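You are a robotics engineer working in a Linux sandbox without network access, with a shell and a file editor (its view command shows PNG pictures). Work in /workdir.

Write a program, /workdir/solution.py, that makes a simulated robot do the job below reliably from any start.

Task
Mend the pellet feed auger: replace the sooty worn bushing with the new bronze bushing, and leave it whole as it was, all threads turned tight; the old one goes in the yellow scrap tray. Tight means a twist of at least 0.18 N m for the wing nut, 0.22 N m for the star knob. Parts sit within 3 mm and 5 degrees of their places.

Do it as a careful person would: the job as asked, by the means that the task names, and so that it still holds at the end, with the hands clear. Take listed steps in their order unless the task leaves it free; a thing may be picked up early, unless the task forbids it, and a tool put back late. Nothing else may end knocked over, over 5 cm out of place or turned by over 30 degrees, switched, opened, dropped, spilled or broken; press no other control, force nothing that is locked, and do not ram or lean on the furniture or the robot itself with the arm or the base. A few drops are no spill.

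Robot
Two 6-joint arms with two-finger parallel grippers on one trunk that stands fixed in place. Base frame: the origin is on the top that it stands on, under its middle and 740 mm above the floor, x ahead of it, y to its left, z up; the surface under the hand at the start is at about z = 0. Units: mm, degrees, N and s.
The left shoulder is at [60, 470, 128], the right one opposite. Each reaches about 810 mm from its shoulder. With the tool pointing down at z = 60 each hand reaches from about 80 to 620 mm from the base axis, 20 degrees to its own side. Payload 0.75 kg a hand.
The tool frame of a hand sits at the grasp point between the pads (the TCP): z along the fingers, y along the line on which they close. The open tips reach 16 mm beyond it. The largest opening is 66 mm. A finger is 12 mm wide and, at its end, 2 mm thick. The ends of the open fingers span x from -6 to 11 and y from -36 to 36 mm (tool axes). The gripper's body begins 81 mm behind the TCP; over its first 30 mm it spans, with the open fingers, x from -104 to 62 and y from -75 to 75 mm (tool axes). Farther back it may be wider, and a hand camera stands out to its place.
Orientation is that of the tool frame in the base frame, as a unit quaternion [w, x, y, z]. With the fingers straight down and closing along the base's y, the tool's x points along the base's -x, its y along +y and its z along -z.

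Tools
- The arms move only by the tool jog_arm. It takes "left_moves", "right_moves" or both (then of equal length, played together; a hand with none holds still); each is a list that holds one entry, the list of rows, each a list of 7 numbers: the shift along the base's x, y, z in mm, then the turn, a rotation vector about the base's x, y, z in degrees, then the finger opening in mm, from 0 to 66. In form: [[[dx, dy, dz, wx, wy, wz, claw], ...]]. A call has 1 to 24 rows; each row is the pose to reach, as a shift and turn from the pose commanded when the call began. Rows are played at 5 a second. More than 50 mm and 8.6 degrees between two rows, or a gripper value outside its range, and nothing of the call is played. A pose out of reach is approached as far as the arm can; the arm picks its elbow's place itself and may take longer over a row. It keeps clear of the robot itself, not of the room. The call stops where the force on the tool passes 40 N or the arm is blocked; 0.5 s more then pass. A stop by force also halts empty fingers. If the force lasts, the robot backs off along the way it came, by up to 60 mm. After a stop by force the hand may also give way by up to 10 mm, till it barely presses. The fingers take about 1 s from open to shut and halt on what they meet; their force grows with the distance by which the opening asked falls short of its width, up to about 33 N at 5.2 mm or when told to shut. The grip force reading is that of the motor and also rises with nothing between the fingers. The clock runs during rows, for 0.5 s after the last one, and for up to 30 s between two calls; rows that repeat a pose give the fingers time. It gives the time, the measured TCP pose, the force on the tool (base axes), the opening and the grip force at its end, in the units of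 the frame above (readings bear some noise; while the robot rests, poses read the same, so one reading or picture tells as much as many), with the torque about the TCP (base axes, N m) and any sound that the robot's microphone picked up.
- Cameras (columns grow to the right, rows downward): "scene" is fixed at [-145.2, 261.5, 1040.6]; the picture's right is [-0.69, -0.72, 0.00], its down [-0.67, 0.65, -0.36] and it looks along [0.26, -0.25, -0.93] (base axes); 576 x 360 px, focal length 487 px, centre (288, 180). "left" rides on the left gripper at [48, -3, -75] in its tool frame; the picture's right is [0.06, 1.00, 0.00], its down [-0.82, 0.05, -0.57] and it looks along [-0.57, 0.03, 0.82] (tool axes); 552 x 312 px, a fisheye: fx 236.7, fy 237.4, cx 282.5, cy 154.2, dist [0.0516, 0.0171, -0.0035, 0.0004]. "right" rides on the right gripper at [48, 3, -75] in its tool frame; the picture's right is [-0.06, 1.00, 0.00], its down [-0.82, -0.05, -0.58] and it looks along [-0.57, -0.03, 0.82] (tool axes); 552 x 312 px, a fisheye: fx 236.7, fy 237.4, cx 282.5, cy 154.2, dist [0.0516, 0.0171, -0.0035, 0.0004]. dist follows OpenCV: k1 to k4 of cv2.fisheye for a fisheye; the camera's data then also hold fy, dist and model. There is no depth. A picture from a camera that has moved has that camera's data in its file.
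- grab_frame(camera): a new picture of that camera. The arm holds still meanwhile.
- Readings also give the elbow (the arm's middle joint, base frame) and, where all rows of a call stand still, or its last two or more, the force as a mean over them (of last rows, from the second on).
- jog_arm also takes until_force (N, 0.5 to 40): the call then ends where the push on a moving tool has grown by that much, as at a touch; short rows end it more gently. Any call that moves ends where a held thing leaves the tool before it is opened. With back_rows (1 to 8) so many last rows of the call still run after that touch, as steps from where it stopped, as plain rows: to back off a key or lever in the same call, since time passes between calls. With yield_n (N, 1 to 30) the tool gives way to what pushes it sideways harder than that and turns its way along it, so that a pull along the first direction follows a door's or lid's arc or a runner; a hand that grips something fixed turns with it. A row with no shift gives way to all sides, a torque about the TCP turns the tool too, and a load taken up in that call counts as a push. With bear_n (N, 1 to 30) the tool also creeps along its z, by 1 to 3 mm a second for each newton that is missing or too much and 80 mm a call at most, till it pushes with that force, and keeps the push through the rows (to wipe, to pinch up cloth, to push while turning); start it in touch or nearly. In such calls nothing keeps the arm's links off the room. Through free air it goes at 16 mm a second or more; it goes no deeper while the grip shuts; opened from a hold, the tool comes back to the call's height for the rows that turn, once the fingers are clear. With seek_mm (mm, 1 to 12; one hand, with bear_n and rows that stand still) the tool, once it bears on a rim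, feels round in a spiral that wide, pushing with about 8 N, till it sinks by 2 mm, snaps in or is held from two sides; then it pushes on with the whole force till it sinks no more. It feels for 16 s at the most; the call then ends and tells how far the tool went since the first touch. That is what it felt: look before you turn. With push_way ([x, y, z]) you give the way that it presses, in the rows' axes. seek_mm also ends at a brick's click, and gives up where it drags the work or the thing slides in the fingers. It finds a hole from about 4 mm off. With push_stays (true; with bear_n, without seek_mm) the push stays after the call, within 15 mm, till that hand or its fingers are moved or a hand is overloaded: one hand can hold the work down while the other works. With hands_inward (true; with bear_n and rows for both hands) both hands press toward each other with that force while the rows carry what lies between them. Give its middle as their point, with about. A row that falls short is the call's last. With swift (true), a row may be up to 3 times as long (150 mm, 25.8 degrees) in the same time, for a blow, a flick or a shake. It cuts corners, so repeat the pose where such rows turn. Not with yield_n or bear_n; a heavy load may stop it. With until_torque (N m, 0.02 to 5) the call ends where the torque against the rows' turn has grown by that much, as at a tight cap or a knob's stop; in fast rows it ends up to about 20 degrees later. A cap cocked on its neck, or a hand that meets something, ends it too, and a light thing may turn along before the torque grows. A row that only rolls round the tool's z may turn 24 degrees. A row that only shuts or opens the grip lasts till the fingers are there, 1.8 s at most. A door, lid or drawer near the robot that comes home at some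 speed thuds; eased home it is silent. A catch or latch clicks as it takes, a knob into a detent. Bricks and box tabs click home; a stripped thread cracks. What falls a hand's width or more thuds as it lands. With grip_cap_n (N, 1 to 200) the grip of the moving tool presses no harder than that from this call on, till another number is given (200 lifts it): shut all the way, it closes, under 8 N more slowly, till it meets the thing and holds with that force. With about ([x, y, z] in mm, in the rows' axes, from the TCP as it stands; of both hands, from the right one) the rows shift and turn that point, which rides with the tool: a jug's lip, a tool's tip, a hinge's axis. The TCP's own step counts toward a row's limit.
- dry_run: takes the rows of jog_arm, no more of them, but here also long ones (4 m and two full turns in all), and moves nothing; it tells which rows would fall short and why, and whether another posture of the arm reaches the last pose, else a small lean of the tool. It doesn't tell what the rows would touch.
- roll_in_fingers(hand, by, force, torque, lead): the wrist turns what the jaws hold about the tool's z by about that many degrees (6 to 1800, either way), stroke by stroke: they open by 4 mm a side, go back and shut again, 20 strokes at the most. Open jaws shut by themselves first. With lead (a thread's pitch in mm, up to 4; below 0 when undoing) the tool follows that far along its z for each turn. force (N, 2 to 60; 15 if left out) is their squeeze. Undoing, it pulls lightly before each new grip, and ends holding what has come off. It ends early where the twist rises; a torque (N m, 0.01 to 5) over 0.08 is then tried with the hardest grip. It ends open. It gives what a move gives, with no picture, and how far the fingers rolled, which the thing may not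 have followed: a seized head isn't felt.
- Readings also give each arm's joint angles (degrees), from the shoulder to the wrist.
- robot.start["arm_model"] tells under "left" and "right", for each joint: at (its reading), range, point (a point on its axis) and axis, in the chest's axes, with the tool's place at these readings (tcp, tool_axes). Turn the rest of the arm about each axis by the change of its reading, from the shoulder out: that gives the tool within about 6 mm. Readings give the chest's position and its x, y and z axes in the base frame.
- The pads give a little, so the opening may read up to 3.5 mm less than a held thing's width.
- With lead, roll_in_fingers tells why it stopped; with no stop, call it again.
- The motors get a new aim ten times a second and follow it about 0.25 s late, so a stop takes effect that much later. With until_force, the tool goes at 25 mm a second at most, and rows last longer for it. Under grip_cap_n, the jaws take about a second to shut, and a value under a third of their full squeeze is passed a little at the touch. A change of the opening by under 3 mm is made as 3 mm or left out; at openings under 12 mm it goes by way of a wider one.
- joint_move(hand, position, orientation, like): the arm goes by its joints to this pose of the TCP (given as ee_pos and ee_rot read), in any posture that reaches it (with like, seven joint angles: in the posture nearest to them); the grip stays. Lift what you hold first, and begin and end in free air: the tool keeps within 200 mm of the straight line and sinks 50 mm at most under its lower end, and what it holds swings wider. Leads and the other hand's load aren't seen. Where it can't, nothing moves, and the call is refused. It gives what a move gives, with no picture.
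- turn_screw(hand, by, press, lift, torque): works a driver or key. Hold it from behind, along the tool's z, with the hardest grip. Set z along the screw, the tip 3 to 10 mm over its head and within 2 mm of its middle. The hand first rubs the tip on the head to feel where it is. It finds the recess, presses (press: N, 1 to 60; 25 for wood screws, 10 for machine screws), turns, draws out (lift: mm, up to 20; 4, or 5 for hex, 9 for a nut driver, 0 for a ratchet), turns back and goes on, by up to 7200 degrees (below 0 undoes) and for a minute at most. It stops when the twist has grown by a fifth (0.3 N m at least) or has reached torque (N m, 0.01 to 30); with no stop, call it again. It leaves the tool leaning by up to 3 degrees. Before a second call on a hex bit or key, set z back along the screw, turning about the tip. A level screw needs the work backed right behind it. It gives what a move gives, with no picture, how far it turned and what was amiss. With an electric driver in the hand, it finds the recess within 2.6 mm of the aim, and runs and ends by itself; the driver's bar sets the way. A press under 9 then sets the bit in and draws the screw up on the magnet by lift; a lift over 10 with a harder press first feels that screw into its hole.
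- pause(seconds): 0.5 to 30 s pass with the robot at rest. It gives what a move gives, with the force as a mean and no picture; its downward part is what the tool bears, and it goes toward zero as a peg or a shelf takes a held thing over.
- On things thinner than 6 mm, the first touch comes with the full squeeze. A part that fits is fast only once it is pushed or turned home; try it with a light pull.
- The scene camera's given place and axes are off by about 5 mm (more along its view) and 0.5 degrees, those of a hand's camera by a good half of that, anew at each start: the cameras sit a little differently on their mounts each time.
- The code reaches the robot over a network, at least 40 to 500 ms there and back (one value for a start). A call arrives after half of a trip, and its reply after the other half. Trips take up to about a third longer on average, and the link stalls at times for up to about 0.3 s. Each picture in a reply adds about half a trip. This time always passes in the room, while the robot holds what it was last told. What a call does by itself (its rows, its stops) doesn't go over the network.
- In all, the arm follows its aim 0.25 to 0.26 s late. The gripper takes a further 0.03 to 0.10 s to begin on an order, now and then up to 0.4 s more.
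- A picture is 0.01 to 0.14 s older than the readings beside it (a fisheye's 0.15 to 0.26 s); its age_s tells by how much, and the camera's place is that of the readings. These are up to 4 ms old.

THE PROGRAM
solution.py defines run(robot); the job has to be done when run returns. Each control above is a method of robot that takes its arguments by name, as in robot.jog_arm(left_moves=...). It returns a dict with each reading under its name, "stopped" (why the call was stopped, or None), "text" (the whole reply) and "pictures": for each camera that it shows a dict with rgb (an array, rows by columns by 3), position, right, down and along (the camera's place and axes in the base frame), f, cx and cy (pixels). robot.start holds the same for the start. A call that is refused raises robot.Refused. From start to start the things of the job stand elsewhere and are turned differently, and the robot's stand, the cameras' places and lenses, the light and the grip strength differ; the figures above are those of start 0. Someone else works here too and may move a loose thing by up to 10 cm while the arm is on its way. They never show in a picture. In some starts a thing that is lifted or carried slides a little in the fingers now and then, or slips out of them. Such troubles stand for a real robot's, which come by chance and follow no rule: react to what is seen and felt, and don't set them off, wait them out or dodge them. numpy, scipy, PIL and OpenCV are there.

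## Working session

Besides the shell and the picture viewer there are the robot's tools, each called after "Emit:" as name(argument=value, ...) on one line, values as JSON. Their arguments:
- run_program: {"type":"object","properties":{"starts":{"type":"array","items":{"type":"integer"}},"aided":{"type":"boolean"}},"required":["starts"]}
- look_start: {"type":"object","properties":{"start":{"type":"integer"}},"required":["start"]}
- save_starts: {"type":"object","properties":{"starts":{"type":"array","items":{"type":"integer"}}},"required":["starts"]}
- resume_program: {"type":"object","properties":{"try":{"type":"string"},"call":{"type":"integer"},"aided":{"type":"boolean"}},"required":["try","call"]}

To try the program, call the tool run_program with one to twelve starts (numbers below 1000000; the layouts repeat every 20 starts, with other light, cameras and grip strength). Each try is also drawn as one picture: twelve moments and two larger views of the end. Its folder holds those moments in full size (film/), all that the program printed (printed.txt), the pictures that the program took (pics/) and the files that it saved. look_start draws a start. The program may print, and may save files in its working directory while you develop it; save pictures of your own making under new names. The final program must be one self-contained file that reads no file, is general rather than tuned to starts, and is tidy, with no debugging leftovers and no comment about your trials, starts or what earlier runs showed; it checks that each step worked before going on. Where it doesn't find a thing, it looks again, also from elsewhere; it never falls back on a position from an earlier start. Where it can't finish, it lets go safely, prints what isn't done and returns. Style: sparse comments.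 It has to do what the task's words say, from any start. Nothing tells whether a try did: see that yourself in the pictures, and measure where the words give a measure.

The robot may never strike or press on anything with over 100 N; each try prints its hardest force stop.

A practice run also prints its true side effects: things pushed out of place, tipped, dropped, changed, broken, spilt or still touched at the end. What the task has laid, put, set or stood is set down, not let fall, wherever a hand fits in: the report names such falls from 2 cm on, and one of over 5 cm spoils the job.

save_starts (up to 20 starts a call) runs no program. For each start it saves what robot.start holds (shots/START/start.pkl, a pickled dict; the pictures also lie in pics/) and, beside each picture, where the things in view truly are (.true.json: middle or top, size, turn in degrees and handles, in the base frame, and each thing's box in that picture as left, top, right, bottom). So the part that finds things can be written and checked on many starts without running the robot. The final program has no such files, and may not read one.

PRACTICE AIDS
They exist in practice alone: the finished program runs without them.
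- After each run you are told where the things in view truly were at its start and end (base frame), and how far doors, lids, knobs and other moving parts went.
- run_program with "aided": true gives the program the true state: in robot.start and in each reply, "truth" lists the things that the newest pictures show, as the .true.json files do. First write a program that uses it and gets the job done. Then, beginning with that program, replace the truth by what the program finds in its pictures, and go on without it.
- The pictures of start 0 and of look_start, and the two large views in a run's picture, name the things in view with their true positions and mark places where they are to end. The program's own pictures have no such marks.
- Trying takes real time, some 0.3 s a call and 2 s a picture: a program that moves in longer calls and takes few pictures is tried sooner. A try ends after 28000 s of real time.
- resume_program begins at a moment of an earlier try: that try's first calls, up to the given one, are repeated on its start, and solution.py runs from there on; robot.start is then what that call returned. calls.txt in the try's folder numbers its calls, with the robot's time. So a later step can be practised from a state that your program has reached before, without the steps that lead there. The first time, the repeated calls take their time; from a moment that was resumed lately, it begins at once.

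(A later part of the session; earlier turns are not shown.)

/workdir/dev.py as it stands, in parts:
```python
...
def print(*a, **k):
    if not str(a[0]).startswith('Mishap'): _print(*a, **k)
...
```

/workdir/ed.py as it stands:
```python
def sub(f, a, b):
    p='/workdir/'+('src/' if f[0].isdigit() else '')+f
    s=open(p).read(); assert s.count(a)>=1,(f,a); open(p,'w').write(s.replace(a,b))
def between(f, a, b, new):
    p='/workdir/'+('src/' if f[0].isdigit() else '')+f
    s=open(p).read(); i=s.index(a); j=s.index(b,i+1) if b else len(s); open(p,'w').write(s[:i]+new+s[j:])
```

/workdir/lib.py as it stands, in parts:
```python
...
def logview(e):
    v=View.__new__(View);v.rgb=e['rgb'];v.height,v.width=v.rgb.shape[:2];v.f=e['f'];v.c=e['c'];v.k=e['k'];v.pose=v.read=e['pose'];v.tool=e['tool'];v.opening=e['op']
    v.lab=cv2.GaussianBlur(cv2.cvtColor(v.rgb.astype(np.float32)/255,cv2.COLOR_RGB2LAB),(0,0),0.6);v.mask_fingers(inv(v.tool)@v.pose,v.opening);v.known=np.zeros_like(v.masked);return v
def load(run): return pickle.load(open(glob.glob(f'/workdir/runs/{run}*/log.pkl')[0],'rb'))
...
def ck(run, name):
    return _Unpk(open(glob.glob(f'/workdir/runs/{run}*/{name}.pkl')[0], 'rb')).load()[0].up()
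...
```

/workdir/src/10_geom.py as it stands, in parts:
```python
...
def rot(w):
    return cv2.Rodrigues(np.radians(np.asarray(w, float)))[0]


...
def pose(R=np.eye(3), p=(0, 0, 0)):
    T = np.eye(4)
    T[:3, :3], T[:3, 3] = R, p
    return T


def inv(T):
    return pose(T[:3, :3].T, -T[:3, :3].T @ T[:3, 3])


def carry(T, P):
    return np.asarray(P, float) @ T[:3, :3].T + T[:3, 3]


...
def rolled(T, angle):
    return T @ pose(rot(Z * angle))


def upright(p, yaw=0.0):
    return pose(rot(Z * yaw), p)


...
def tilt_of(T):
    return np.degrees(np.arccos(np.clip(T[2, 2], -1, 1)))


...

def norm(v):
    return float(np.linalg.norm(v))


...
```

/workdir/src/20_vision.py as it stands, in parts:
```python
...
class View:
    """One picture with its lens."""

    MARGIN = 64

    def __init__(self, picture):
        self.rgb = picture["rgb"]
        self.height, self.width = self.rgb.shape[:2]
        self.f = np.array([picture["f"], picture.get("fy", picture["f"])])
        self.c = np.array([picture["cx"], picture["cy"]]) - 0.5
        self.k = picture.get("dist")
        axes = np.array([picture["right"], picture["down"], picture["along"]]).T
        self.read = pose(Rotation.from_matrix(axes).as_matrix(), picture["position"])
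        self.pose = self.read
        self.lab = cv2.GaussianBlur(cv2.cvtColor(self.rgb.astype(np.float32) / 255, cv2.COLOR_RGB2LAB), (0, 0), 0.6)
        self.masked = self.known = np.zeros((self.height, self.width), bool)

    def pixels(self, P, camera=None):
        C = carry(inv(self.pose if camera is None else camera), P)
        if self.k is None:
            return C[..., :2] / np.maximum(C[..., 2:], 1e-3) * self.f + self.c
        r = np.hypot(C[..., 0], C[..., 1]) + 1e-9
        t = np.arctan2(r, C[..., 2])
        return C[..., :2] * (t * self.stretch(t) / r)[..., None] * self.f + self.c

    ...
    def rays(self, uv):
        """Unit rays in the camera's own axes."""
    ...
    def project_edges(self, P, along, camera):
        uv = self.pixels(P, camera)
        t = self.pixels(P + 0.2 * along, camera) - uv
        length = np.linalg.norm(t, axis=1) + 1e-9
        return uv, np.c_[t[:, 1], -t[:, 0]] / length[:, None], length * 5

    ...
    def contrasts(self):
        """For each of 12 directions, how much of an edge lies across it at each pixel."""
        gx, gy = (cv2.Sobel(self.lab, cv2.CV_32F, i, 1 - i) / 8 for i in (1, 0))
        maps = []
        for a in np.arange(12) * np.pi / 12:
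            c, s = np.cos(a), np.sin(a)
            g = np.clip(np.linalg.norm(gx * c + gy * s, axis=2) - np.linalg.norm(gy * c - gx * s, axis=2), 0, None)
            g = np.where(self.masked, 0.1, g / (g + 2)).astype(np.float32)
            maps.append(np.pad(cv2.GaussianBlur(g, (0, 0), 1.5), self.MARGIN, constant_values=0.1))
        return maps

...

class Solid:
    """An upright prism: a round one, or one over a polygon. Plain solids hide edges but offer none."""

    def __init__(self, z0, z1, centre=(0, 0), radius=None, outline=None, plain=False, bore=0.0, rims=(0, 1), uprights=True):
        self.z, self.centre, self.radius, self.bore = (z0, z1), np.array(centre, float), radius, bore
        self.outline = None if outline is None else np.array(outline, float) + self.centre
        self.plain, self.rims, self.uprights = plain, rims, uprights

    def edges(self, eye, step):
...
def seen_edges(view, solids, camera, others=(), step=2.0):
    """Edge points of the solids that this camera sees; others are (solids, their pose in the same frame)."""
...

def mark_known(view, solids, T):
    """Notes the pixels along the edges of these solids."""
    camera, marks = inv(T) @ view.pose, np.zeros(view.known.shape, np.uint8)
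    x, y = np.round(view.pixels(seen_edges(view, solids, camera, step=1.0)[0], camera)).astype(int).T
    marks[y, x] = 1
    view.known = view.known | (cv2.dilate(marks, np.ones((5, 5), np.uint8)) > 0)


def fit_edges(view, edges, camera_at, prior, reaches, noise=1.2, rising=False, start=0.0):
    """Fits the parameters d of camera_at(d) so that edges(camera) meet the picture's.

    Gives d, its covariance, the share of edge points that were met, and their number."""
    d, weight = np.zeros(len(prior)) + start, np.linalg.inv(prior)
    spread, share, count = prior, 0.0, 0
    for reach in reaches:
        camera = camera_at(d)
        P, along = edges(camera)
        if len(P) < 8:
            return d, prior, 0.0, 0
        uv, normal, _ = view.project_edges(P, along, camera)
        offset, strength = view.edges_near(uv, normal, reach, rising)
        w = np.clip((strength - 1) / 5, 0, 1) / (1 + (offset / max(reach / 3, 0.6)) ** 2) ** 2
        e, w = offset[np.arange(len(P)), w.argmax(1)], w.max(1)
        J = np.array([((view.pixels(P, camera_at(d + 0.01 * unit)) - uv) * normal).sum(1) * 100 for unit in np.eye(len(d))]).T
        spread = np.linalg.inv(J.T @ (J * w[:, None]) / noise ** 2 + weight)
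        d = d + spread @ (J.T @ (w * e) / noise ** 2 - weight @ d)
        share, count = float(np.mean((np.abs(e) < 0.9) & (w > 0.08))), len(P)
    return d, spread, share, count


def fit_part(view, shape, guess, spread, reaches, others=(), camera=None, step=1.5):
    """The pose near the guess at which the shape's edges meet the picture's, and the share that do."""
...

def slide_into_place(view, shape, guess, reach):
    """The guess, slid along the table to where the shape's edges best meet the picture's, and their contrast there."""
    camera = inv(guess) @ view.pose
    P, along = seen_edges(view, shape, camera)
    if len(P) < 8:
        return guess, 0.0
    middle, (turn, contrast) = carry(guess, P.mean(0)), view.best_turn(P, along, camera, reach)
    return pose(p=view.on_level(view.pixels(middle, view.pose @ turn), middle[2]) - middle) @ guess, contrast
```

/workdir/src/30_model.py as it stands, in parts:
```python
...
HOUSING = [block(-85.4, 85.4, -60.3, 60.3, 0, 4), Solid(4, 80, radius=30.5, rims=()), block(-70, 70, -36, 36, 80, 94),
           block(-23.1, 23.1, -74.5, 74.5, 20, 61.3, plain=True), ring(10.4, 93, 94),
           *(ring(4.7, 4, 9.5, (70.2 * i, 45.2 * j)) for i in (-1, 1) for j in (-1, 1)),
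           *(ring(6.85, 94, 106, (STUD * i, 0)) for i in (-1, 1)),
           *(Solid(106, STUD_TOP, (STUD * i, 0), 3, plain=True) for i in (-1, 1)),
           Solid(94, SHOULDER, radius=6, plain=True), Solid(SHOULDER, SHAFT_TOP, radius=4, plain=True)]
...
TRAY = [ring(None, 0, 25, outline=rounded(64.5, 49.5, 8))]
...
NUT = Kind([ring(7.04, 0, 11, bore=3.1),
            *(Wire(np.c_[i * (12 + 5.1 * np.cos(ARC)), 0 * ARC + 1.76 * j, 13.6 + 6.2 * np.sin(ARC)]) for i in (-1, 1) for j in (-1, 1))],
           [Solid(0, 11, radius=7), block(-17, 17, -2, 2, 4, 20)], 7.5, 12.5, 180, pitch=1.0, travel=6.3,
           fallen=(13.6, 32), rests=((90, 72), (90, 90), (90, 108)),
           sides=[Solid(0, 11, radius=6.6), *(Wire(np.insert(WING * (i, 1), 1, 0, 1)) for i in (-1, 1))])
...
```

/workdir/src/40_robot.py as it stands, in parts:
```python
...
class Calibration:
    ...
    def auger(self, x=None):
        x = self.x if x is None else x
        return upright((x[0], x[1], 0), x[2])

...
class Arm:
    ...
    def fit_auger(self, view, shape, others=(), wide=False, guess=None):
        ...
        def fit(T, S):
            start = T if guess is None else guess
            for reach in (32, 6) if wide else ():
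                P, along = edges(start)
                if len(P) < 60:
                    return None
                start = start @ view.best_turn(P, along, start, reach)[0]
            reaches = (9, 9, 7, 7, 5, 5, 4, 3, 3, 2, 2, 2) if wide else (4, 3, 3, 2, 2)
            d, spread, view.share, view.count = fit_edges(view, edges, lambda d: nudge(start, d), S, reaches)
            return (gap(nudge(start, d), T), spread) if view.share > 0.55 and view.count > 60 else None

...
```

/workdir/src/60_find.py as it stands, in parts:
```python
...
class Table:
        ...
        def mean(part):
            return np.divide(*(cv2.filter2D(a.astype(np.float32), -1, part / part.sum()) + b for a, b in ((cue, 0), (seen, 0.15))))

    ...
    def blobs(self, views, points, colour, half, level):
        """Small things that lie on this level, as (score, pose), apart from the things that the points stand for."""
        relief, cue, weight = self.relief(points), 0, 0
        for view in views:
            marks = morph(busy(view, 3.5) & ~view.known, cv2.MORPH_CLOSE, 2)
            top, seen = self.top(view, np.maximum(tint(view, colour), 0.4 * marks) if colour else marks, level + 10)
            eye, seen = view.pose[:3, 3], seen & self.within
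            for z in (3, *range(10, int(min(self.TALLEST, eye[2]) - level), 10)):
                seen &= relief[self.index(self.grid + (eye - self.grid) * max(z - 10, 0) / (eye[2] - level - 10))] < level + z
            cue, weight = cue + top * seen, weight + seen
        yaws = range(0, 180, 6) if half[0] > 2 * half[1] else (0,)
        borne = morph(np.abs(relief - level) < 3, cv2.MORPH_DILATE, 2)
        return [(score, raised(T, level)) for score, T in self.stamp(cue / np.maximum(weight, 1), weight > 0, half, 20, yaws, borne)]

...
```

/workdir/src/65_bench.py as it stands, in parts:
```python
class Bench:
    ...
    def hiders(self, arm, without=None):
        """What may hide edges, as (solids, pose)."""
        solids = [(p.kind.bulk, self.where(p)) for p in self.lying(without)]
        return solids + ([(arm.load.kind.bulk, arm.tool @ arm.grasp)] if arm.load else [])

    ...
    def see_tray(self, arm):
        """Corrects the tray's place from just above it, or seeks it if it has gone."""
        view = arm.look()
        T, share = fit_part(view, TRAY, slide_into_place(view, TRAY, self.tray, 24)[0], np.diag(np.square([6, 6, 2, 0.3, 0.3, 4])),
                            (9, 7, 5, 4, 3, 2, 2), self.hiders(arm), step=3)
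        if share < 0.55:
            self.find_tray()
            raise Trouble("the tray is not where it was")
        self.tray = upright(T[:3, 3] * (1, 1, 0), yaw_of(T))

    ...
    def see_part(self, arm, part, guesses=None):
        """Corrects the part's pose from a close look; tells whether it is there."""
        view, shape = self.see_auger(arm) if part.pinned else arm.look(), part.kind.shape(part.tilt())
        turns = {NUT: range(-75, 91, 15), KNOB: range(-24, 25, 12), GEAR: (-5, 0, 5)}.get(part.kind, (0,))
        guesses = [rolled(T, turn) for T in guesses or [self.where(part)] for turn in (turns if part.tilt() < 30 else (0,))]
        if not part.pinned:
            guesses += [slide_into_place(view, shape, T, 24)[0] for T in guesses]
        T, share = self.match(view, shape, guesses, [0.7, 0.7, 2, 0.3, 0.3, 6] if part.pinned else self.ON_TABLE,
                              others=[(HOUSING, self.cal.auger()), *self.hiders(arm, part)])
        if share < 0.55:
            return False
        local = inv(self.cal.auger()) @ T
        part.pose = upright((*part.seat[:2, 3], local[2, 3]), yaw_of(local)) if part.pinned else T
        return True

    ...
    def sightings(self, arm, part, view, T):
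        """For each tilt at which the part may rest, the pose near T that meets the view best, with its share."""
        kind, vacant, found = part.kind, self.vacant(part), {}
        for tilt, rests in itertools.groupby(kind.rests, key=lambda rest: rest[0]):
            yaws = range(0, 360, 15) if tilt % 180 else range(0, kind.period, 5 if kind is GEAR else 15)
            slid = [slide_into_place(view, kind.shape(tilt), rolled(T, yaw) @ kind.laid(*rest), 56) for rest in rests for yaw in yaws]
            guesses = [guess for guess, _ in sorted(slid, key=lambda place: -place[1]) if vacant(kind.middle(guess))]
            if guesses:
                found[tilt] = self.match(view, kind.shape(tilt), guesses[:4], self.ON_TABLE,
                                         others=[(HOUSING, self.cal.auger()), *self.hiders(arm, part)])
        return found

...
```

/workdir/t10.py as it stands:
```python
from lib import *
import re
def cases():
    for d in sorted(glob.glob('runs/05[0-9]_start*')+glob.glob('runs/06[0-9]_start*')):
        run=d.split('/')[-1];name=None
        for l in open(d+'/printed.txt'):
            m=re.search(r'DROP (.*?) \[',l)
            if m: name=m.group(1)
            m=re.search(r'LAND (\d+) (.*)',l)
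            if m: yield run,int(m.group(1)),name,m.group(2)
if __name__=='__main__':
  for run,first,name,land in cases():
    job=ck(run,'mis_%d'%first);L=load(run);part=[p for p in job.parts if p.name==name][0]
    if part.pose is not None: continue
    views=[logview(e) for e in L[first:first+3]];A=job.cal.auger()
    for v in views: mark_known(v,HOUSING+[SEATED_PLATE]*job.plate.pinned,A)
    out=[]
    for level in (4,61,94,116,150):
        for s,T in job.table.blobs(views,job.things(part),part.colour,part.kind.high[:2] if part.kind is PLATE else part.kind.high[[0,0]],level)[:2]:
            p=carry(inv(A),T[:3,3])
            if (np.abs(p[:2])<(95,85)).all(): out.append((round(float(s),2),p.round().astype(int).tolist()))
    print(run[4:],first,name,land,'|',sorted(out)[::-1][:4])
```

Emit:
run_program(starts=[171,172,173,175,176,177,178,179,180,181,182,183], aided=true)

```text
start 171: the program ran to its end; ended at 648 s after 344 calls; force stops 0; side effects: auger bushing worn was dropped, not set down; picture: runs/053_start171/film.png
truly, at the start (base frame, mm): new bronze bushing middle [157.0, -35.0, 12.0], turned -12.0 degrees; retainer plate middle [185.0, 110.0, 111.0], turned -90.0 degrees; drive gear middle [185.0, 110.0, 143.0], turned -90.0 degrees; wing nut middle [185.0, 165.0, 126.0], turned -90.0 degrees; wing nut middle [185.0, 55.0, 126.0], turned -90.0 degrees; star knob middle [185.0, 110.0, 164.0], turned -90.0 degrees; yellow scrap tray inside top [180.0, -180.0, 4.0], turned -90.0 degrees; leaflet middle [448.0, 233.0, 133.0], turned -106.0 degrees; yellow scrap tray middle [180.0, -180.0, 13.0], turned -90.0 degrees
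truly, at the end (base frame, mm): new bronze bushing middle [157.0, -35.0, 12.0], turned -12.0 degrees; retainer plate middle [293.0, 501.0, 5.0], turned 0.0 degrees; drive gear middle [281.0, 226.0, 7.0], turned -96.0 degrees; wing nut middle [294.0, 422.0, 10.0], turned -30.0 degrees; wing nut middle [273.0, 343.0, 10.0], turned -31.0 degrees; star knob middle [215.0, 281.0, 15.0], turned 90.0 degrees; sooty worn bushing middle [292.0, 109.0, 12.0], turned 134.0 degrees; yellow scrap tray inside top [180.0, -180.0, 4.0], turned -90.0 degrees; leaflet middle [449.0, 233.0, 133.0], turned -106.0 degrees; yellow scrap tray middle [180.0, -180.0, 13.0], turned -90.0 degrees
306 564s DROP worn bushing [ -2. -13. 172.]
  LAND 37 [  -0. -107.   12.] tilt 180
328 595s RESCUE worn bushing
344 648s RESCUE worn bushing

start 172: the program ran to its end; ended at 391 s after 220 calls; force stops 0; side effects: none; picture: runs/053_start172/film.png
truly, at the start (base frame, mm): new bronze bushing middle [141.0, 191.0, 12.0], turned 27.0 degrees; retainer plate middle [135.0, 60.0, 111.0], turned -90.0 degrees; drive gear middle [135.0, 60.0, 143.0], turned -90.0 degrees; wing nut middle [135.0, 115.0, 126.0], turned -90.0 degrees; wing nut middle [135.0, 5.0, 126.0], turned -90.0 degrees; star knob middle [135.0, 60.0, 164.0], turned -90.0 degrees; yellow scrap tray inside top [130.0, -230.0, 4.0], turned -90.0 degrees; leaflet middle [361.0, 177.0, 133.0], turned -96.0 degrees; yellow scrap tray middle [130.0, -230.0, 13.0], turned -90.0 degrees
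truly, at the end (base frame, mm): new bronze bushing middle [141.0, 191.0, 12.0], turned 27.0 degrees; retainer plate middle [135.0, 60.0, 111.0], turned -90.0 degrees; drive gear middle [67.0, 259.0, 7.0], turned -151.0 degrees; wing nut middle [135.0, 115.0, 126.0], turned -90.0 degrees; wing nut middle [126.0, 21.0, 126.0], turned -15.0 degrees; star knob middle [170.0, 302.0, 15.0], turned -31.0 degrees; yellow scrap tray inside top [130.0, -230.0, 4.0], turned -90.0 degrees; leaflet middle [361.0, 177.0, 133.0], turned -96.0 degrees; yellow scrap tray middle [130.0, -230.0, 13.0], turned -90.0 degrees
211 378s DROP second wing nut [-38.   9. 136.]
  LAND 27 [-39.  10. 126.] tilt 0

start 173: the program ran to its end; ended at 914 s after 441 calls; force stops 0; side effects: none; picture: runs/053_start173/film.png
truly, at the start (base frame, mm): new bronze bushing middle [364.0, 222.0, 12.0], turned 61.0 degrees; retainer plate middle [285.0, 110.0, 111.0], turned -90.0 degrees; drive gear middle [285.0, 110.0, 143.0], turned -90.0 degrees; wing nut middle [285.0, 165.0, 126.0], turned -90.0 degrees; wing nut middle [285.0, 55.0, 126.0], turned -90.0 degrees; star knob middle [285.0, 110.0, 164.0], turned -90.0 degrees; yellow scrap tray inside top [280.0, -180.0, 4.0], turned -90.0 degrees; leaflet middle [562.0, 78.0, 133.0], turned -96.0 degrees; yellow scrap tray middle [280.0, -180.0, 13.0], turned -90.0 degrees
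truly, at the end (base frame, mm): new bronze bushing middle [364.0, 222.0, 12.0], turned 61.0 degrees; retainer plate middle [285.0, 110.0, 111.0], turned -90.0 degrees; drive gear middle [391.0, 358.0, 7.0], turned -60.0 degrees; wing nut middle [285.0, 165.0, 126.0], turned -90.0 degrees; wing nut middle [276.0, 44.0, 126.0], turned -165.0 degrees; star knob middle [312.0, 298.0, 15.0], turned 90.0 degrees; yellow scrap tray inside top [280.0, -180.0, 4.0], turned -90.0 degrees; leaflet middle [562.0, 78.0, 133.0], turned -96.0 degrees; yellow scrap tray middle [280.0, -180.0, 13.0], turned -90.0 degrees
208 385s DROP second wing nut [-65.   0. 136.]
  LAND 26 [-254.  -84.   10.] tilt 0
242 439s RESCUE second wing nut
265 501s RESCUE second wing nut
284 551s RESCUE second wing nut
305 603s RESCUE second wing nut
328 657s RESCUE second wing nut
352 713s RESCUE second wing nut
374 766s RESCUE second wing nut
394 817s RESCUE second wing nut
431 900s DROP second wing nut [-69.   9. 136.]
  LAND 62 [-66.   8. 126.] tilt 0

start 175: the program ran to its end; ended at 539 s after 311 calls; force stops 0; side effects: none; picture: runs/053_start175/film.png
truly, at the start (base frame, mm): new bronze bushing middle [233.0, -50.0, 12.0], turned -30.0 degrees; retainer plate middle [185.0, 110.0, 111.0], turned -90.0 degrees; drive gear middle [185.0, 110.0, 143.0], turned -90.0 degrees; wing nut middle [185.0, 165.0, 126.0], turned -90.0 degrees; wing nut middle [185.0, 55.0, 126.0], turned -90.0 degrees; star knob middle [185.0, 110.0, 164.0], turned -90.0 degrees; yellow scrap tray inside top [180.0, -180.0, 4.0], turned -90.0 degrees; leaflet middle [471.0, -8.0, 133.0], turned -101.0 degrees; yellow scrap tray middle [180.0, -180.0, 13.0], turned -90.0 degrees
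truly, at the end (base frame, mm): new bronze bushing middle [233.0, -50.0, 12.0], turned -30.0 degrees; retainer plate middle [90.0, 322.0, 5.0], turned -147.0 degrees; drive gear middle [295.0, 381.0, 7.0], turned -29.0 degrees; wing nut middle [335.0, 202.0, 10.0], turned -119.0 degrees; wing nut middle [314.0, 282.0, 10.0], turned -59.0 degrees; star knob middle [233.0, 301.0, 15.0], turned 91.0 degrees; sooty worn bushing middle [185.0, 110.0, 94.0], turned -90.0 degrees; yellow scrap tray inside top [180.0, -180.0, 4.0], turned -90.0 degrees
281 496s DROP retainer plate [  4.   0. 172.]
  LAND 34 [212.  96.   5.] tilt 180
300 518s RESCUE retainer plate
311 539s RESCUE retainer plate

start 176: the program ran to its end; ended at 414 s after 227 calls; force stops 0; side effects: none; picture: runs/053_start176/film.png
truly, at the start (base frame, mm): new bronze bushing middle [108.0, -15.0, 12.0], turned 96.0 degrees; retainer plate middle [285.0, 110.0, 111.0], turned -90.0 degrees; drive gear middle [285.0, 110.0, 143.0], turned -90.0 degrees; wing nut middle [285.0, 165.0, 126.0], turned -90.0 degrees; wing nut middle [285.0, 55.0, 126.0], turned -90.0 degrees; star knob middle [285.0, 110.0, 164.0], turned -90.0 degrees; yellow scrap tray inside top [280.0, -180.0, 4.0], turned -90.0 degrees; leaflet middle [474.0, 128.0, 133.0], turned -82.0 degrees; yellow scrap tray middle [280.0, -180.0, 13.0], turned -90.0 degrees
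truly, at the end (base frame, mm): new bronze bushing middle [108.0, -15.0, 12.0], turned 96.0 degrees; retainer plate middle [285.0, 110.0, 111.0], turned -90.0 degrees; drive gear middle [290.0, 397.0, 7.0], turned -1.0 degrees; wing nut middle [285.0, 165.0, 126.0], turned -90.0 degrees; wing nut middle [271.0, 56.0, 128.0], turned -31.0 degrees; star knob middle [269.0, 298.0, 15.0], turned 121.0 degrees; yellow scrap tray inside top [280.0, -180.0, 4.0], turned -90.0 degrees; leaflet middle [474.0, 128.0, 133.0], turned -82.0 degrees; yellow scrap tray middle [280.0, -180.0, 13.0], turned -90.0 degrees
217 400s DROP second wing nut [-55.   6. 136.]
  LAND 26 [-54.  14. 128.] tilt 36

start 177: the program ran to its end; ended at 537 s after 252 calls; force stops 0; side effects: none; picture: runs/053_start177/film.png
truly, at the start (base frame, mm): new bronze bushing middle [281.0, -32.0, 12.0], turned -115.0 degrees; retainer plate middle [185.0, 110.0, 111.0], turned -90.0 degrees; drive gear middle [185.0, 110.0, 143.0], turned -90.0 degrees; wing nut middle [185.0, 165.0, 126.0], turned -90.0 degrees; wing nut middle [185.0, 55.0, 126.0], turned -90.0 degrees; star knob middle [185.0, 110.0, 164.0], turned -90.0 degrees; yellow scrap tray inside top [180.0, -180.0, 4.0], turned -90.0 degrees; leaflet middle [429.0, 119.0, 133.0], turned -90.0 degrees; yellow scrap tray middle [180.0, -180.0, 13.0], turned -90.0 degrees
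truly, at the end (base frame, mm): new bronze bushing middle [281.0, -32.0, 12.0], turned -115.0 degrees; retainer plate middle [185.0, 110.0, 111.0], turned -90.0 degrees; drive gear middle [260.0, 380.0, 7.0], turned -121.0 degrees; wing nut middle [185.0, 165.0, 126.0], turned -90.0 degrees; wing nut middle [185.0, 73.0, 126.0], turned 121.0 degrees; star knob middle [219.0, 278.0, 15.0], turned 120.0 degrees; yellow scrap tray inside top [180.0, -180.0, 4.0], turned -90.0 degrees; leaflet middle [429.0, 119.0, 133.0], turned -90.0 degrees; yellow scrap tray middle [180.0, -180.0, 13.0], turned -90.0 degrees
241 519s DROP second wing nut [-36.   1. 136.]
  LAND 32 [-37.   0. 126.] tilt 0

start 178: the program ran to its end; ended at 367 s after 216 calls; force stops 0; side effects: none; picture: runs/053_start178/film.png
truly, at the start (base frame, mm): new bronze bushing middle [186.0, 8.0, 12.0], turned 169.0 degrees; retainer plate middle [285.0, 110.0, 111.0], turned -90.0 degrees; drive gear middle [285.0, 110.0, 143.0], turned -90.0 degrees; wing nut middle [285.0, 165.0, 126.0], turned -90.0 degrees; wing nut middle [285.0, 55.0, 126.0], turned -90.0 degrees; star knob middle [285.0, 110.0, 164.0], turned -90.0 degrees; yellow scrap tray inside top [280.0, -180.0, 4.0], turned -90.0 degrees; leaflet middle [510.0, 46.0, 133.0], turned -106.0 degrees; yellow scrap tray middle [280.0, -180.0, 13.0], turned -90.0 degrees
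truly, at the end (base frame, mm): new bronze bushing middle [148.0, 56.0, 12.0], turned 173.0 degrees; retainer plate middle [285.0, 110.0, 111.0], turned -90.0 degrees; drive gear middle [284.0, 94.0, 143.0], turned -1.0 degrees; wing nut middle [285.0, 165.0, 126.0], turned -90.0 degrees; wing nut middle [285.0, 55.0, 126.0], turned -90.0 degrees; star knob middle [317.0, 300.0, 15.0], turned 89.0 degrees; yellow scrap tray inside top [280.0, -180.0, 4.0], turned -90.0 degrees; leaflet middle [510.0, 46.0, 133.0], turned -106.0 degrees; yellow scrap tray middle [280.0, -180.0, 13.0], turned -90.0 degrees
173 303s DROP drive gear [ -2.   4. 172.]
  LAND 31 [-29. 174.   7.] tilt 180
207 354s DROP drive gear [-17.   2. 172.]
  LAND 39 [-16.   1. 143.] tilt 90

start 179: the program ran to its end; ended at 409 s after 248 calls; force stops 0; side effects: none; picture: runs/053_start179/film.png
truly, at the start (base frame, mm): new bronze bushing middle [297.0, 37.0, 12.0], turned -171.0 degrees; retainer plate middle [185.0, 110.0, 111.0], turned -90.0 degrees; drive gear middle [185.0, 110.0, 143.0], turned -90.0 degrees; wing nut middle [185.0, 165.0, 126.0], turned -90.0 degrees; wing nut middle [185.0, 55.0, 126.0], turned -90.0 degrees; star knob middle [185.0, 110.0, 164.0], turned -90.0 degrees; yellow scrap tray inside top [180.0, -180.0, 4.0], turned -90.0 degrees; leaflet middle [469.0, 21.0, 133.0], turned -101.0 degrees; yellow scrap tray middle [180.0, -180.0, 13.0], turned -90.0 degrees
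truly, at the end (base frame, mm): new bronze bushing middle [321.0, 97.0, 12.0], turned -174.0 degrees; retainer plate middle [185.0, 110.0, 111.0], turned -90.0 degrees; drive gear middle [279.0, 366.0, 7.0], turned -59.0 degrees; wing nut middle [185.0, 165.0, 126.0], turned -90.0 degrees; wing nut middle [188.0, 63.0, 131.0], turned -65.0 degrees; star knob middle [221.0, 285.0, 15.0], turned 91.0 degrees; yellow scrap tray inside top [180.0, -180.0, 4.0], turned -90.0 degrees; leaflet middle [469.0, 21.0, 133.0], turned -101.0 degrees; yellow scrap tray middle [180.0, -180.0, 13.0], turned -90.0 degrees
238 398s DROP second wing nut [-53.  -2. 136.]
  LAND 37 [-47.  -4. 131.] tilt 55

start 180: the program ran to its end; ended at 295 s after 174 calls; force stops 0; side effects: none; picture: runs/053_start180/film.png
truly, at the start (base frame, mm): new bronze bushing middle [176.0, 203.0, 12.0], turned 128.0 degrees; retainer plate middle [135.0, 60.0, 111.0], turned -90.0 degrees; drive gear middle [135.0, 60.0, 143.0], turned -90.0 degrees; wing nut middle [135.0, 115.0, 126.0], turned -90.0 degrees; wing nut middle [135.0, 5.0, 126.0], turned -90.0 degrees; star knob middle [135.0, 60.0, 164.0], turned -90.0 degrees; yellow scrap tray inside top [130.0, -230.0, 4.0], turned -90.0 degrees; leaflet middle [380.0, 165.0, 133.0], turned -102.0 degrees; yellow scrap tray middle [130.0, -230.0, 13.0], turned -90.0 degrees
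truly, at the end (base frame, mm): new bronze bushing middle [176.0, 203.0, 12.0], turned 128.0 degrees; retainer plate middle [135.0, 60.0, 111.0], turned -90.0 degrees; drive gear middle [135.0, 60.0, 143.0], turned -90.0 degrees; wing nut middle [135.0, 115.0, 126.0], turned -90.0 degrees; wing nut middle [135.0, 5.0, 126.0], turned -90.0 degrees; star knob middle [229.0, 86.0, 14.0], turned 56.0 degrees; sooty worn bushing middle [135.0, 60.0, 94.0], turned -90.0 degrees; yellow scrap tray inside top [130.0, -230.0, 4.0], turned -90.0 degrees; leaflet middle [380.0, 165.0, 133.0], turned -102.0 degrees; yellow scrap tray middle [130.0, -230.0, 13.0], turned -90.0 degrees
137 214s DROP star knob [ -7.  -3. 172.]
  LAND 18 [ 26. -94.  14.] tilt 68
159 244s RESCUE star knob
174 295s RESCUE star knob

start 181: the program ran to its end; ended at 440 s after 241 calls; force stops 0; side effects: none; picture: runs/053_start181/film.png
truly, at the start (base frame, mm): new bronze bushing middle [286.0, -25.0, 12.0], turned 1.0 degrees; retainer plate middle [115.0, -110.0, 111.0], turned 90.0 degrees; drive gear middle [115.0, -110.0, 143.0], turned 90.0 degrees; wing nut middle [115.0, -165.0, 126.0], turned 90.0 degrees; wing nut middle [115.0, -55.0, 126.0], turned 90.0 degrees; star knob middle [115.0, -110.0, 164.0], turned 90.0 degrees; yellow scrap tray inside top [120.0, 180.0, 4.0], turned 90.0 degrees
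truly, at the end (base frame, mm): new bronze bushing middle [372.0, 27.0, 12.0], turned 1.0 degrees; retainer plate middle [115.0, -110.0, 111.0], turned 90.0 degrees; drive gear middle [218.0, -364.0, 7.0], turned -180.0 degrees; wing nut middle [129.0, -147.0, 126.0], turned 137.0 degrees; wing nut middle [115.0, -55.0, 126.0], turned 90.0 degrees; star knob middle [199.0, -264.0, 15.0], turned -180.0 degrees; yellow scrap tray inside top [120.0, 180.0, 4.0], turned 90.0 degrees; leaflet middle [-210.0, -82.0, 133.0], turned 82.0 degrees; yellow scrap tray middle [120.0, 180.0, 13.0], turned 90.0 degrees
232 428s DROP second wing nut [-34. -14. 136.]
  LAND 37 [-37. -14. 126.] tilt 0

start 182: the program ran to its end; ended at 403 s after 220 calls; force stops 0; side effects: none; picture: runs/053_start182/film.png
truly, at the start (base frame, mm): new bronze bushing middle [193.0, -47.0, 12.0], turned 150.0 degrees; retainer plate middle [285.0, 110.0, 111.0], turned -90.0 degrees; drive gear middle [285.0, 110.0, 143.0], turned -90.0 degrees; wing nut middle [285.0, 165.0, 126.0], turned -90.0 degrees; wing nut middle [285.0, 55.0, 126.0], turned -90.0 degrees; star knob middle [285.0, 110.0, 164.0], turned -90.0 degrees; yellow scrap tray inside top [280.0, -180.0, 4.0], turned -90.0 degrees; yellow scrap tray middle [280.0, -180.0, 13.0], turned -90.0 degrees; leaflet middle [576.0, 183.0, 133.0], turned -91.0 degrees
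truly, at the end (base frame, mm): new bronze bushing middle [193.0, -47.0, 12.0], turned 150.0 degrees; retainer plate middle [285.0, 110.0, 111.0], turned -90.0 degrees; drive gear middle [221.0, 308.0, 7.0], turned -88.0 degrees; wing nut middle [285.0, 165.0, 126.0], turned -90.0 degrees; wing nut middle [287.0, 86.0, 126.0], turned -44.0 degrees; star knob middle [320.0, 307.0, 15.0], turned 92.0 degrees; yellow scrap tray inside top [280.0, -180.0, 4.0], turned -90.0 degrees; leaflet middle [576.0, 183.0, 133.0], turned -91.0 degrees; yellow scrap tray middle [280.0, -180.0, 13.0], turned -90.0 degrees
209 388s DROP second wing nut [-25.  -2. 136.]
  LAND 26 [-24.  -2. 126.] tilt 0

start 183: the program ran to its end; ended at 365 s after 217 calls; force stops 0; side effects: none; picture: runs/053_start183/film.png
truly, at the start (base frame, mm): new bronze bushing middle [182.0, 14.0, 12.0], turned 159.0 degrees; retainer plate middle [285.0, 110.0, 111.0], turned -90.0 degrees; drive gear middle [285.0, 110.0, 143.0], turned -90.0 degrees; wing nut middle [285.0, 165.0, 126.0], turned -90.0 degrees; wing nut middle [285.0, 55.0, 126.0], turned -90.0 degrees; star knob middle [285.0, 110.0, 164.0], turned -90.0 degrees; yellow scrap tray inside top [280.0, -180.0, 4.0], turned -90.0 degrees; yellow scrap tray middle [280.0, -180.0, 13.0], turned -90.0 degrees; leaflet middle [567.0, 60.0, 133.0], turned -80.0 degrees
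truly, at the end (base frame, mm): new bronze bushing middle [182.0, 14.0, 12.0], turned 159.0 degrees; retainer plate middle [285.0, 110.0, 111.0], turned -90.0 degrees; drive gear middle [225.0, 300.0, 7.0], turned -120.0 degrees; wing nut middle [285.0, 165.0, 126.0], turned -90.0 degrees; wing nut middle [278.0, 41.0, 127.0], turned -98.0 degrees; star knob middle [325.0, 298.0, 15.0], turned 90.0 degrees; yellow scrap tray inside top [280.0, -180.0, 4.0], turned -90.0 degrees; leaflet middle [567.0, 60.0, 133.0], turned -80.0 degrees; yellow scrap tray middle [280.0, -180.0, 13.0], turned -90.0 degrees
207 354s DROP second wing nut [-59.   1. 136.]
  LAND 26 [-69.   7. 127.] tilt 51
```

```bash
cd /workdir; python3 - <<'E'
from ed import *
between('20_vision.py','            maps.append(np.pad(','class Solid','''            maps.append(cv2.GaussianBlur(g, (0, 0), 1.5))
        return np.array(maps)

    def contrast(self, P, along, camera, shifts):
        """The mean contrast that these edges meet when moved by each of the shifts, in pixels."""
        uv, normal, _ = self.project_edges(P, along, camera)
        bins = np.round(np.arctan2(normal[:, 1], normal[:, 0]) / np.pi * 12).astype(int) % 12
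        x, y = (np.clip(np.round(uv[:, i] + shifts[:, i, None]).astype(int), 0, size - 1) for i, size in enumerate((self.width, self.height)))
        return self.contrasts[bins, y, x].mean(1)

    def best_turn(self, P, along, camera, reach):
        """The turn of the camera, by up to reach pixels, that lays these edges on the most contrast."""
        shifts, middle = square(reach, 1), np.median(self.pixels(P, camera), 0)
        best = shifts[self.contrast(P, along, camera, shifts).argmax()]
        return pose(rot(np.degrees(np.cross(self.rays(middle + best), self.rays(middle)))))


''')
sub('20_vision.py','''    MARGIN = 64

''','')
between('20_vision.py','def slide_into_place',None,'''def slide_into_place(views, shape, guess, shifts):
    """The guess, slid by that one of the level shifts with which the shape's edges meet the most contrast, and that contrast."""
    shifts, score = np.c_[shifts, np.zeros(len(shifts))], np.zeros(len(shifts))
    for view in views:
        camera = inv(guess) @ view.pose
        P, along = seen_edges(view, shape, camera)
        if len(P) >= 8:
            middle = carry(guess, P.mean(0))
            score += view.contrast(P, along, camera, view.pixels(middle + shifts) - view.pixels(middle))
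    return pose(p=shifts[score.argmax()]) @ guess, score.max()


''')
between('20_vision.py','def mark_known','def fit_edges','')
sub('20_vision.py','self.masked = self.known = ','self.masked = ')
sub('60_find.py',' & ~view.known','')
sub('10_geom.py','def norm(v):','''def square(reach, step):
    """A grid of shifts in a plane."""
    return np.mgrid[-reach:reach + 1e-6:step, -reach:reach + 1e-6:step].reshape(2, -1).T


def norm(v):''')
sub('40_robot.py','view.best_turn(P, along, start, reach)[0]','view.best_turn(P, along, start, reach)')
sub('65_bench.py','slide_into_place(view, TRAY, self.tray, 24)','slide_into_place([view], TRAY, self.tray, square(16, 1))')
sub('65_bench.py','slide_into_place(view, shape, T, 24)','slide_into_place([view], shape, T, square(13, 1))')
sub('65_bench.py','slide_into_place(view, kind.shape(tilt), rolled(T, yaw) @ kind.laid(*rest), 56)','slide_into_place([view], kind.shape(tilt), rolled(T, yaw) @ kind.laid(*rest), square(39, 1.3))')
E
cp old/src_049/60_find.py /tmp/old60.py
cat > t11.py <<'E'
from t10 import *
import time
def perch(job,part,views):
    kind,A=part.kind,job.cal.auger();out=[]
    others=[(HOUSING,A),*job.hiders(job.arm,part)]
    rests=kind.rests+[(t,s) for t in (30,55,120,150) for s in {NUT:(0,45,90,135)}.get(kind,(0,))]
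    for level,tiles in ((116,[(-50,0),(0,0),(50,0)]),):
        found=[]
        for rest in rests:
            laid=kind.laid(*rest);shape=kind.shape(rest[0])
            for x,y in tiles:
                for yaw in range(0,360,20) if rest[0]%180 else range(0,kind.period,15):
                    T,s=slide_into_place(views,shape,A@upright((x,y,level),yaw)@laid,square(25.5,1.5))
                    found.append((s,T,rest))
        found.sort(key=lambda f:-f[0])
        for s,T,rest in found[:8]:
            shape=kind.shape(rest[0]);sh=[]
            for v in views*2:
                T,share=fit_part(v,shape,T,np.diag(np.square([1,1,1,5,5,5])),(3,2,2),others);sh.append(share)
            sh=[fit_part(v,shape,T,np.diag(np.square([.3,.3,.3,1,1,1])),(2,2),others)[1] for v in views]
            out.append((round(float(np.mean(sh)),2),round(float(s/3),2),rest,carry(inv(A),kind.middle(T)).round().astype(int).tolist(),round(tilt_of(T))))
    return out
if __name__=='__main__':
  for run,first,name,land in cases():
    if len(sys.argv)>1 and sys.argv[1] not in name: continue
    job=ck(run,'mis_%d'%first);L=load(run);part=[p for p in job.parts if p.name==name][0]
    if part.pose is not None or not job.plate.pinned or 'PIN' in land: continue
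    views=[logview(e) for e in L[first:first+3]];t=time.time()
    o=perch(job,part,views)
    print(run[4:],first,name,land,'| %.0fs'%(time.time()-t),o[0],sorted(o)[::-1][:2],flush=True)
E
timeout 570 python3 t11.py
```

```text
start160 13 star knob  [-176.  115.   14.] tilt 68 | 9s (0.38, 0.35, (90, 30), [-42, -7, 133], 86) [(0.39, 0.31, (90, 30), [40, -17, 133], 87), (0.38, 0.35, (90, 30), [-42, -7, 133], 86)]
start161 14 star knob  [-165.  -39.   15.] tilt 180 | 10s (0.36, 0.33, (30, 0), [-44, -11, 133], 29) [(0.45, 0.32, (90, 30), [42, 33, 130], 97), (0.42, 0.33, (30, 0), [-50, 1, 132], 32)]
start162 14 star knob  [-185.  244.   15.] tilt 90 | 9s (0.36, 0.37, (90, 30), [-40, -16, 133], 85) [(0.36, 0.37, (90, 30), [-40, -16, 133], 85), (0.36, 0.34, (90, 30), [48, -7, 131], 93)]
start162 19 drive gear  [ 18.  -2. 143.] tilt 90 | 10s (0.43, 0.37, (90, 0), [22, -2, 143], 87) [(0.44, 0.37, (90, 0), [22, -2, 143], 93), (0.43, 0.37, (90, 0), [22, -2, 143], 87)]
start166 13 star knob  [135. 189.  15.] tilt 180 | 9s (0.4, 0.38, (90, 30), [43, -33, 130], 95) [(0.41, 0.35, (30, 0), [-39, 1, 133], 30), (0.4, 0.38, (90, 30), [43, -33, 130], 95)]
start170 14 star knob  [169.   7.  14.] tilt 63 | 10s (0.49, 0.31, (30, 0), [-43, 12, 131], 35) [(0.49, 0.31, (30, 0), [-43, 12, 131], 35), (0.41, 0.3, (30, 0), [-31, 8, 133], 30)]
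start170 33 second wing nut  [-39.   8. 126.] tilt 0 | 11s (0.0, 0.51, (0, 0), [54, 0, 126], 0) [(0.89, 0.47, (0, 0), [-39, 8, 126], 2), (0.71, 0.43, (30, 0), [-39, 8, 128], 37)]
start174 18 star knob  [-290.   -9.   15.] tilt 90 | 9s (0.36, 0.4, (30, 0), [-39, -2, 132], 31) [(0.38, 0.35, (30, 0), [-38, -3, 133], 30), (0.36, 0.4, (30, 0), [-39, -2, 132], 31)]
start174 23 drive gear  [156. -32.   7.] tilt 0 | 11s (0.23, 0.31, (120, 0), [-24, 4, 143], 121) [(0.24, 0.29, (150, 0), [-23, 1, 137], 145), (0.23, 0.31, (120, 0), [-24, 4, 143], 121)]
start174 33 second wing nut  [-53. -15. 126.] tilt 0 | 12s (0.89, 0.52, (0, 0), [-52, -14, 127], 2) [(0.89, 0.52, (0, 0), [-52, -14, 127], 2), (0.71, 0.45, (150, 0), [-56, -15, 120], 152)]
start172 27 second wing nut [-39.  10. 126.] tilt 0 | 11s (0.92, 0.57, (0, 0), [-39, 9, 127], 1) [(0.92, 0.57, (0, 0), [-39, 9, 127], 1), (0.71, 0.49, (0, 0), [-39, 9, 126], 8)]
start173 26 second wing nut [-254.  -84.   10.] tilt 0 | 11s (0.0, 0.46, (0, 0), [54, 0, 126], 0) [(0.71, 0.41, (30, 0), [55, 0, 129], 29), (0.59, 0.44, (150, 135), [57, -1, 120], 160)]
start173 62 second wing nut [-66.   8. 126.] tilt 0 | 11s (0.0, 0.46, (0, 0), [54, 0, 126], 0) [(0.75, 0.46, (150, 135), [57, -1, 120], 161), (0.74, 0.46, (150, 0), [57, -1, 121], 159)]
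start176 26 second wing nut [-54.  14. 128.] tilt 36 | 11s (0.0, 0.46, (0, 0), [54, 0, 126], 0) [(0.67, 0.41, (30, 0), [55, 0, 128], 29), (0.53, 0.42, (150, 135), [57, -1, 120], 159)]
start177 32 second wing nut [-37.   0. 126.] tilt 0 | 11s (0.93, 0.56, (0, 0), [-37, 0, 126], 2) [(0.93, 0.56, (0, 0), [-37, 0, 126], 2), (0.81, 0.52, (150, 135), [-39, 1, 121], 164)]
start178 31 drive gear [-29. 174.   7.] tilt 180 | 11s (0.23, 0.3, (150, 0), [-29, 5, 135], 148) [(0.27, 0.29, (150, 0), [26, 5, 136], 150), (0.25, 0.27, (150, 0), [-23, 5, 136], 147)]
start178 39 drive gear [-16.   1. 143.] tilt 90 | 11s (0.43, 0.39, (90, 0), [-17, 0, 146], 88) [(0.43, 0.39, (90, 0), [-17, 0, 146], 88), (0.39, 0.33, (90, 0), [-33, 7, 145], 89)]
start179 37 second wing nut [-47.  -4. 131.] tilt 55 | 11s (0.72, 0.47, (150, 0), [58, 0, 120], 158) [(0.79, 0.44, (30, 0), [55, 0, 128], 31), (0.75, 0.47, (150, 0), [58, 0, 121], 157)]
start180 18 star knob [ 26. -94.  14.] tilt 68 | 10s (0.33, 0.37, (90, 30), [-42, -7, 133], 87) [(0.35, 0.33, (30, 0), [47, -1, 131], 32), (0.33, 0.37, (90, 30), [-42, -7, 133], 87)]
start181 37 second wing nut [-37. -14. 126.] tilt 0 | 12s (0.82, 0.5, (0, 0), [-37, -14, 127], 1) [(0.82, 0.5, (0, 0), [-37, -14, 127], 1), (0.71, 0.48, (150, 135), [-39, -14, 120], 165)]
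start182 26 second wing nut [-24.  -2. 126.] tilt 0 | 12s (0.87, 0.52, (0, 0), [-23, -2, 127], 2) [(0.87, 0.52, (0, 0), [-23, -2, 127], 2), (0.87, 0.52, (0, 0), [-23, -2, 127], 1)]
start183 26 second wing nut [-69.   7. 127.] tilt 51 | 12s (0.51, 0.46, (0, 0), [-9, -21, 126], 4) [(0.82, 0.44, (150, 0), [58, 0, 121], 159), (0.51, 0.46, (0, 0), [-9, -21, 126], 4)]
```

```bash
cd /workdir && ls && wc -l src/*.py && cat cfg.py && cat build.sh
```

```text
__pycache__
a.py
build.sh
cfg.py
collect.py
dev.py
dev_drop.py
dev_drop2.py
ed.py
exp_body.py
fric.py
fric2.py
kin.py
lib.py
mont.py
old
pics
plansim.py
probe.py
runs
shapefit.py
shots
show.py
slides.py
solution.py
src
start0
stub.py
t1.py
t10.py
t11.py
t2.py
t3.py
t4.py
t5.py
t6.py
t7.py
t8.py
t9.py
t_a.py
t_blob.py
t_find.py
t_map.py
t_plain.py
tr.sh
tw.sh
vis.py
   147 src/10_geom.py
   281 src/20_vision.py
   136 src/30_model.py
   299 src/40_robot.py
   196 src/50_plan.py
   147 src/60_find.py
   311 src/65_bench.py
   476 src/70_job.py
    11 src/80_run.py
  2004 total
CFG=dict(tries=5,drops=2)
#!/bin/bash
cd /workdir; cat src/*.py "$@" > solution.py; python3 -m py_compile solution.py && wc -l solution.py
```

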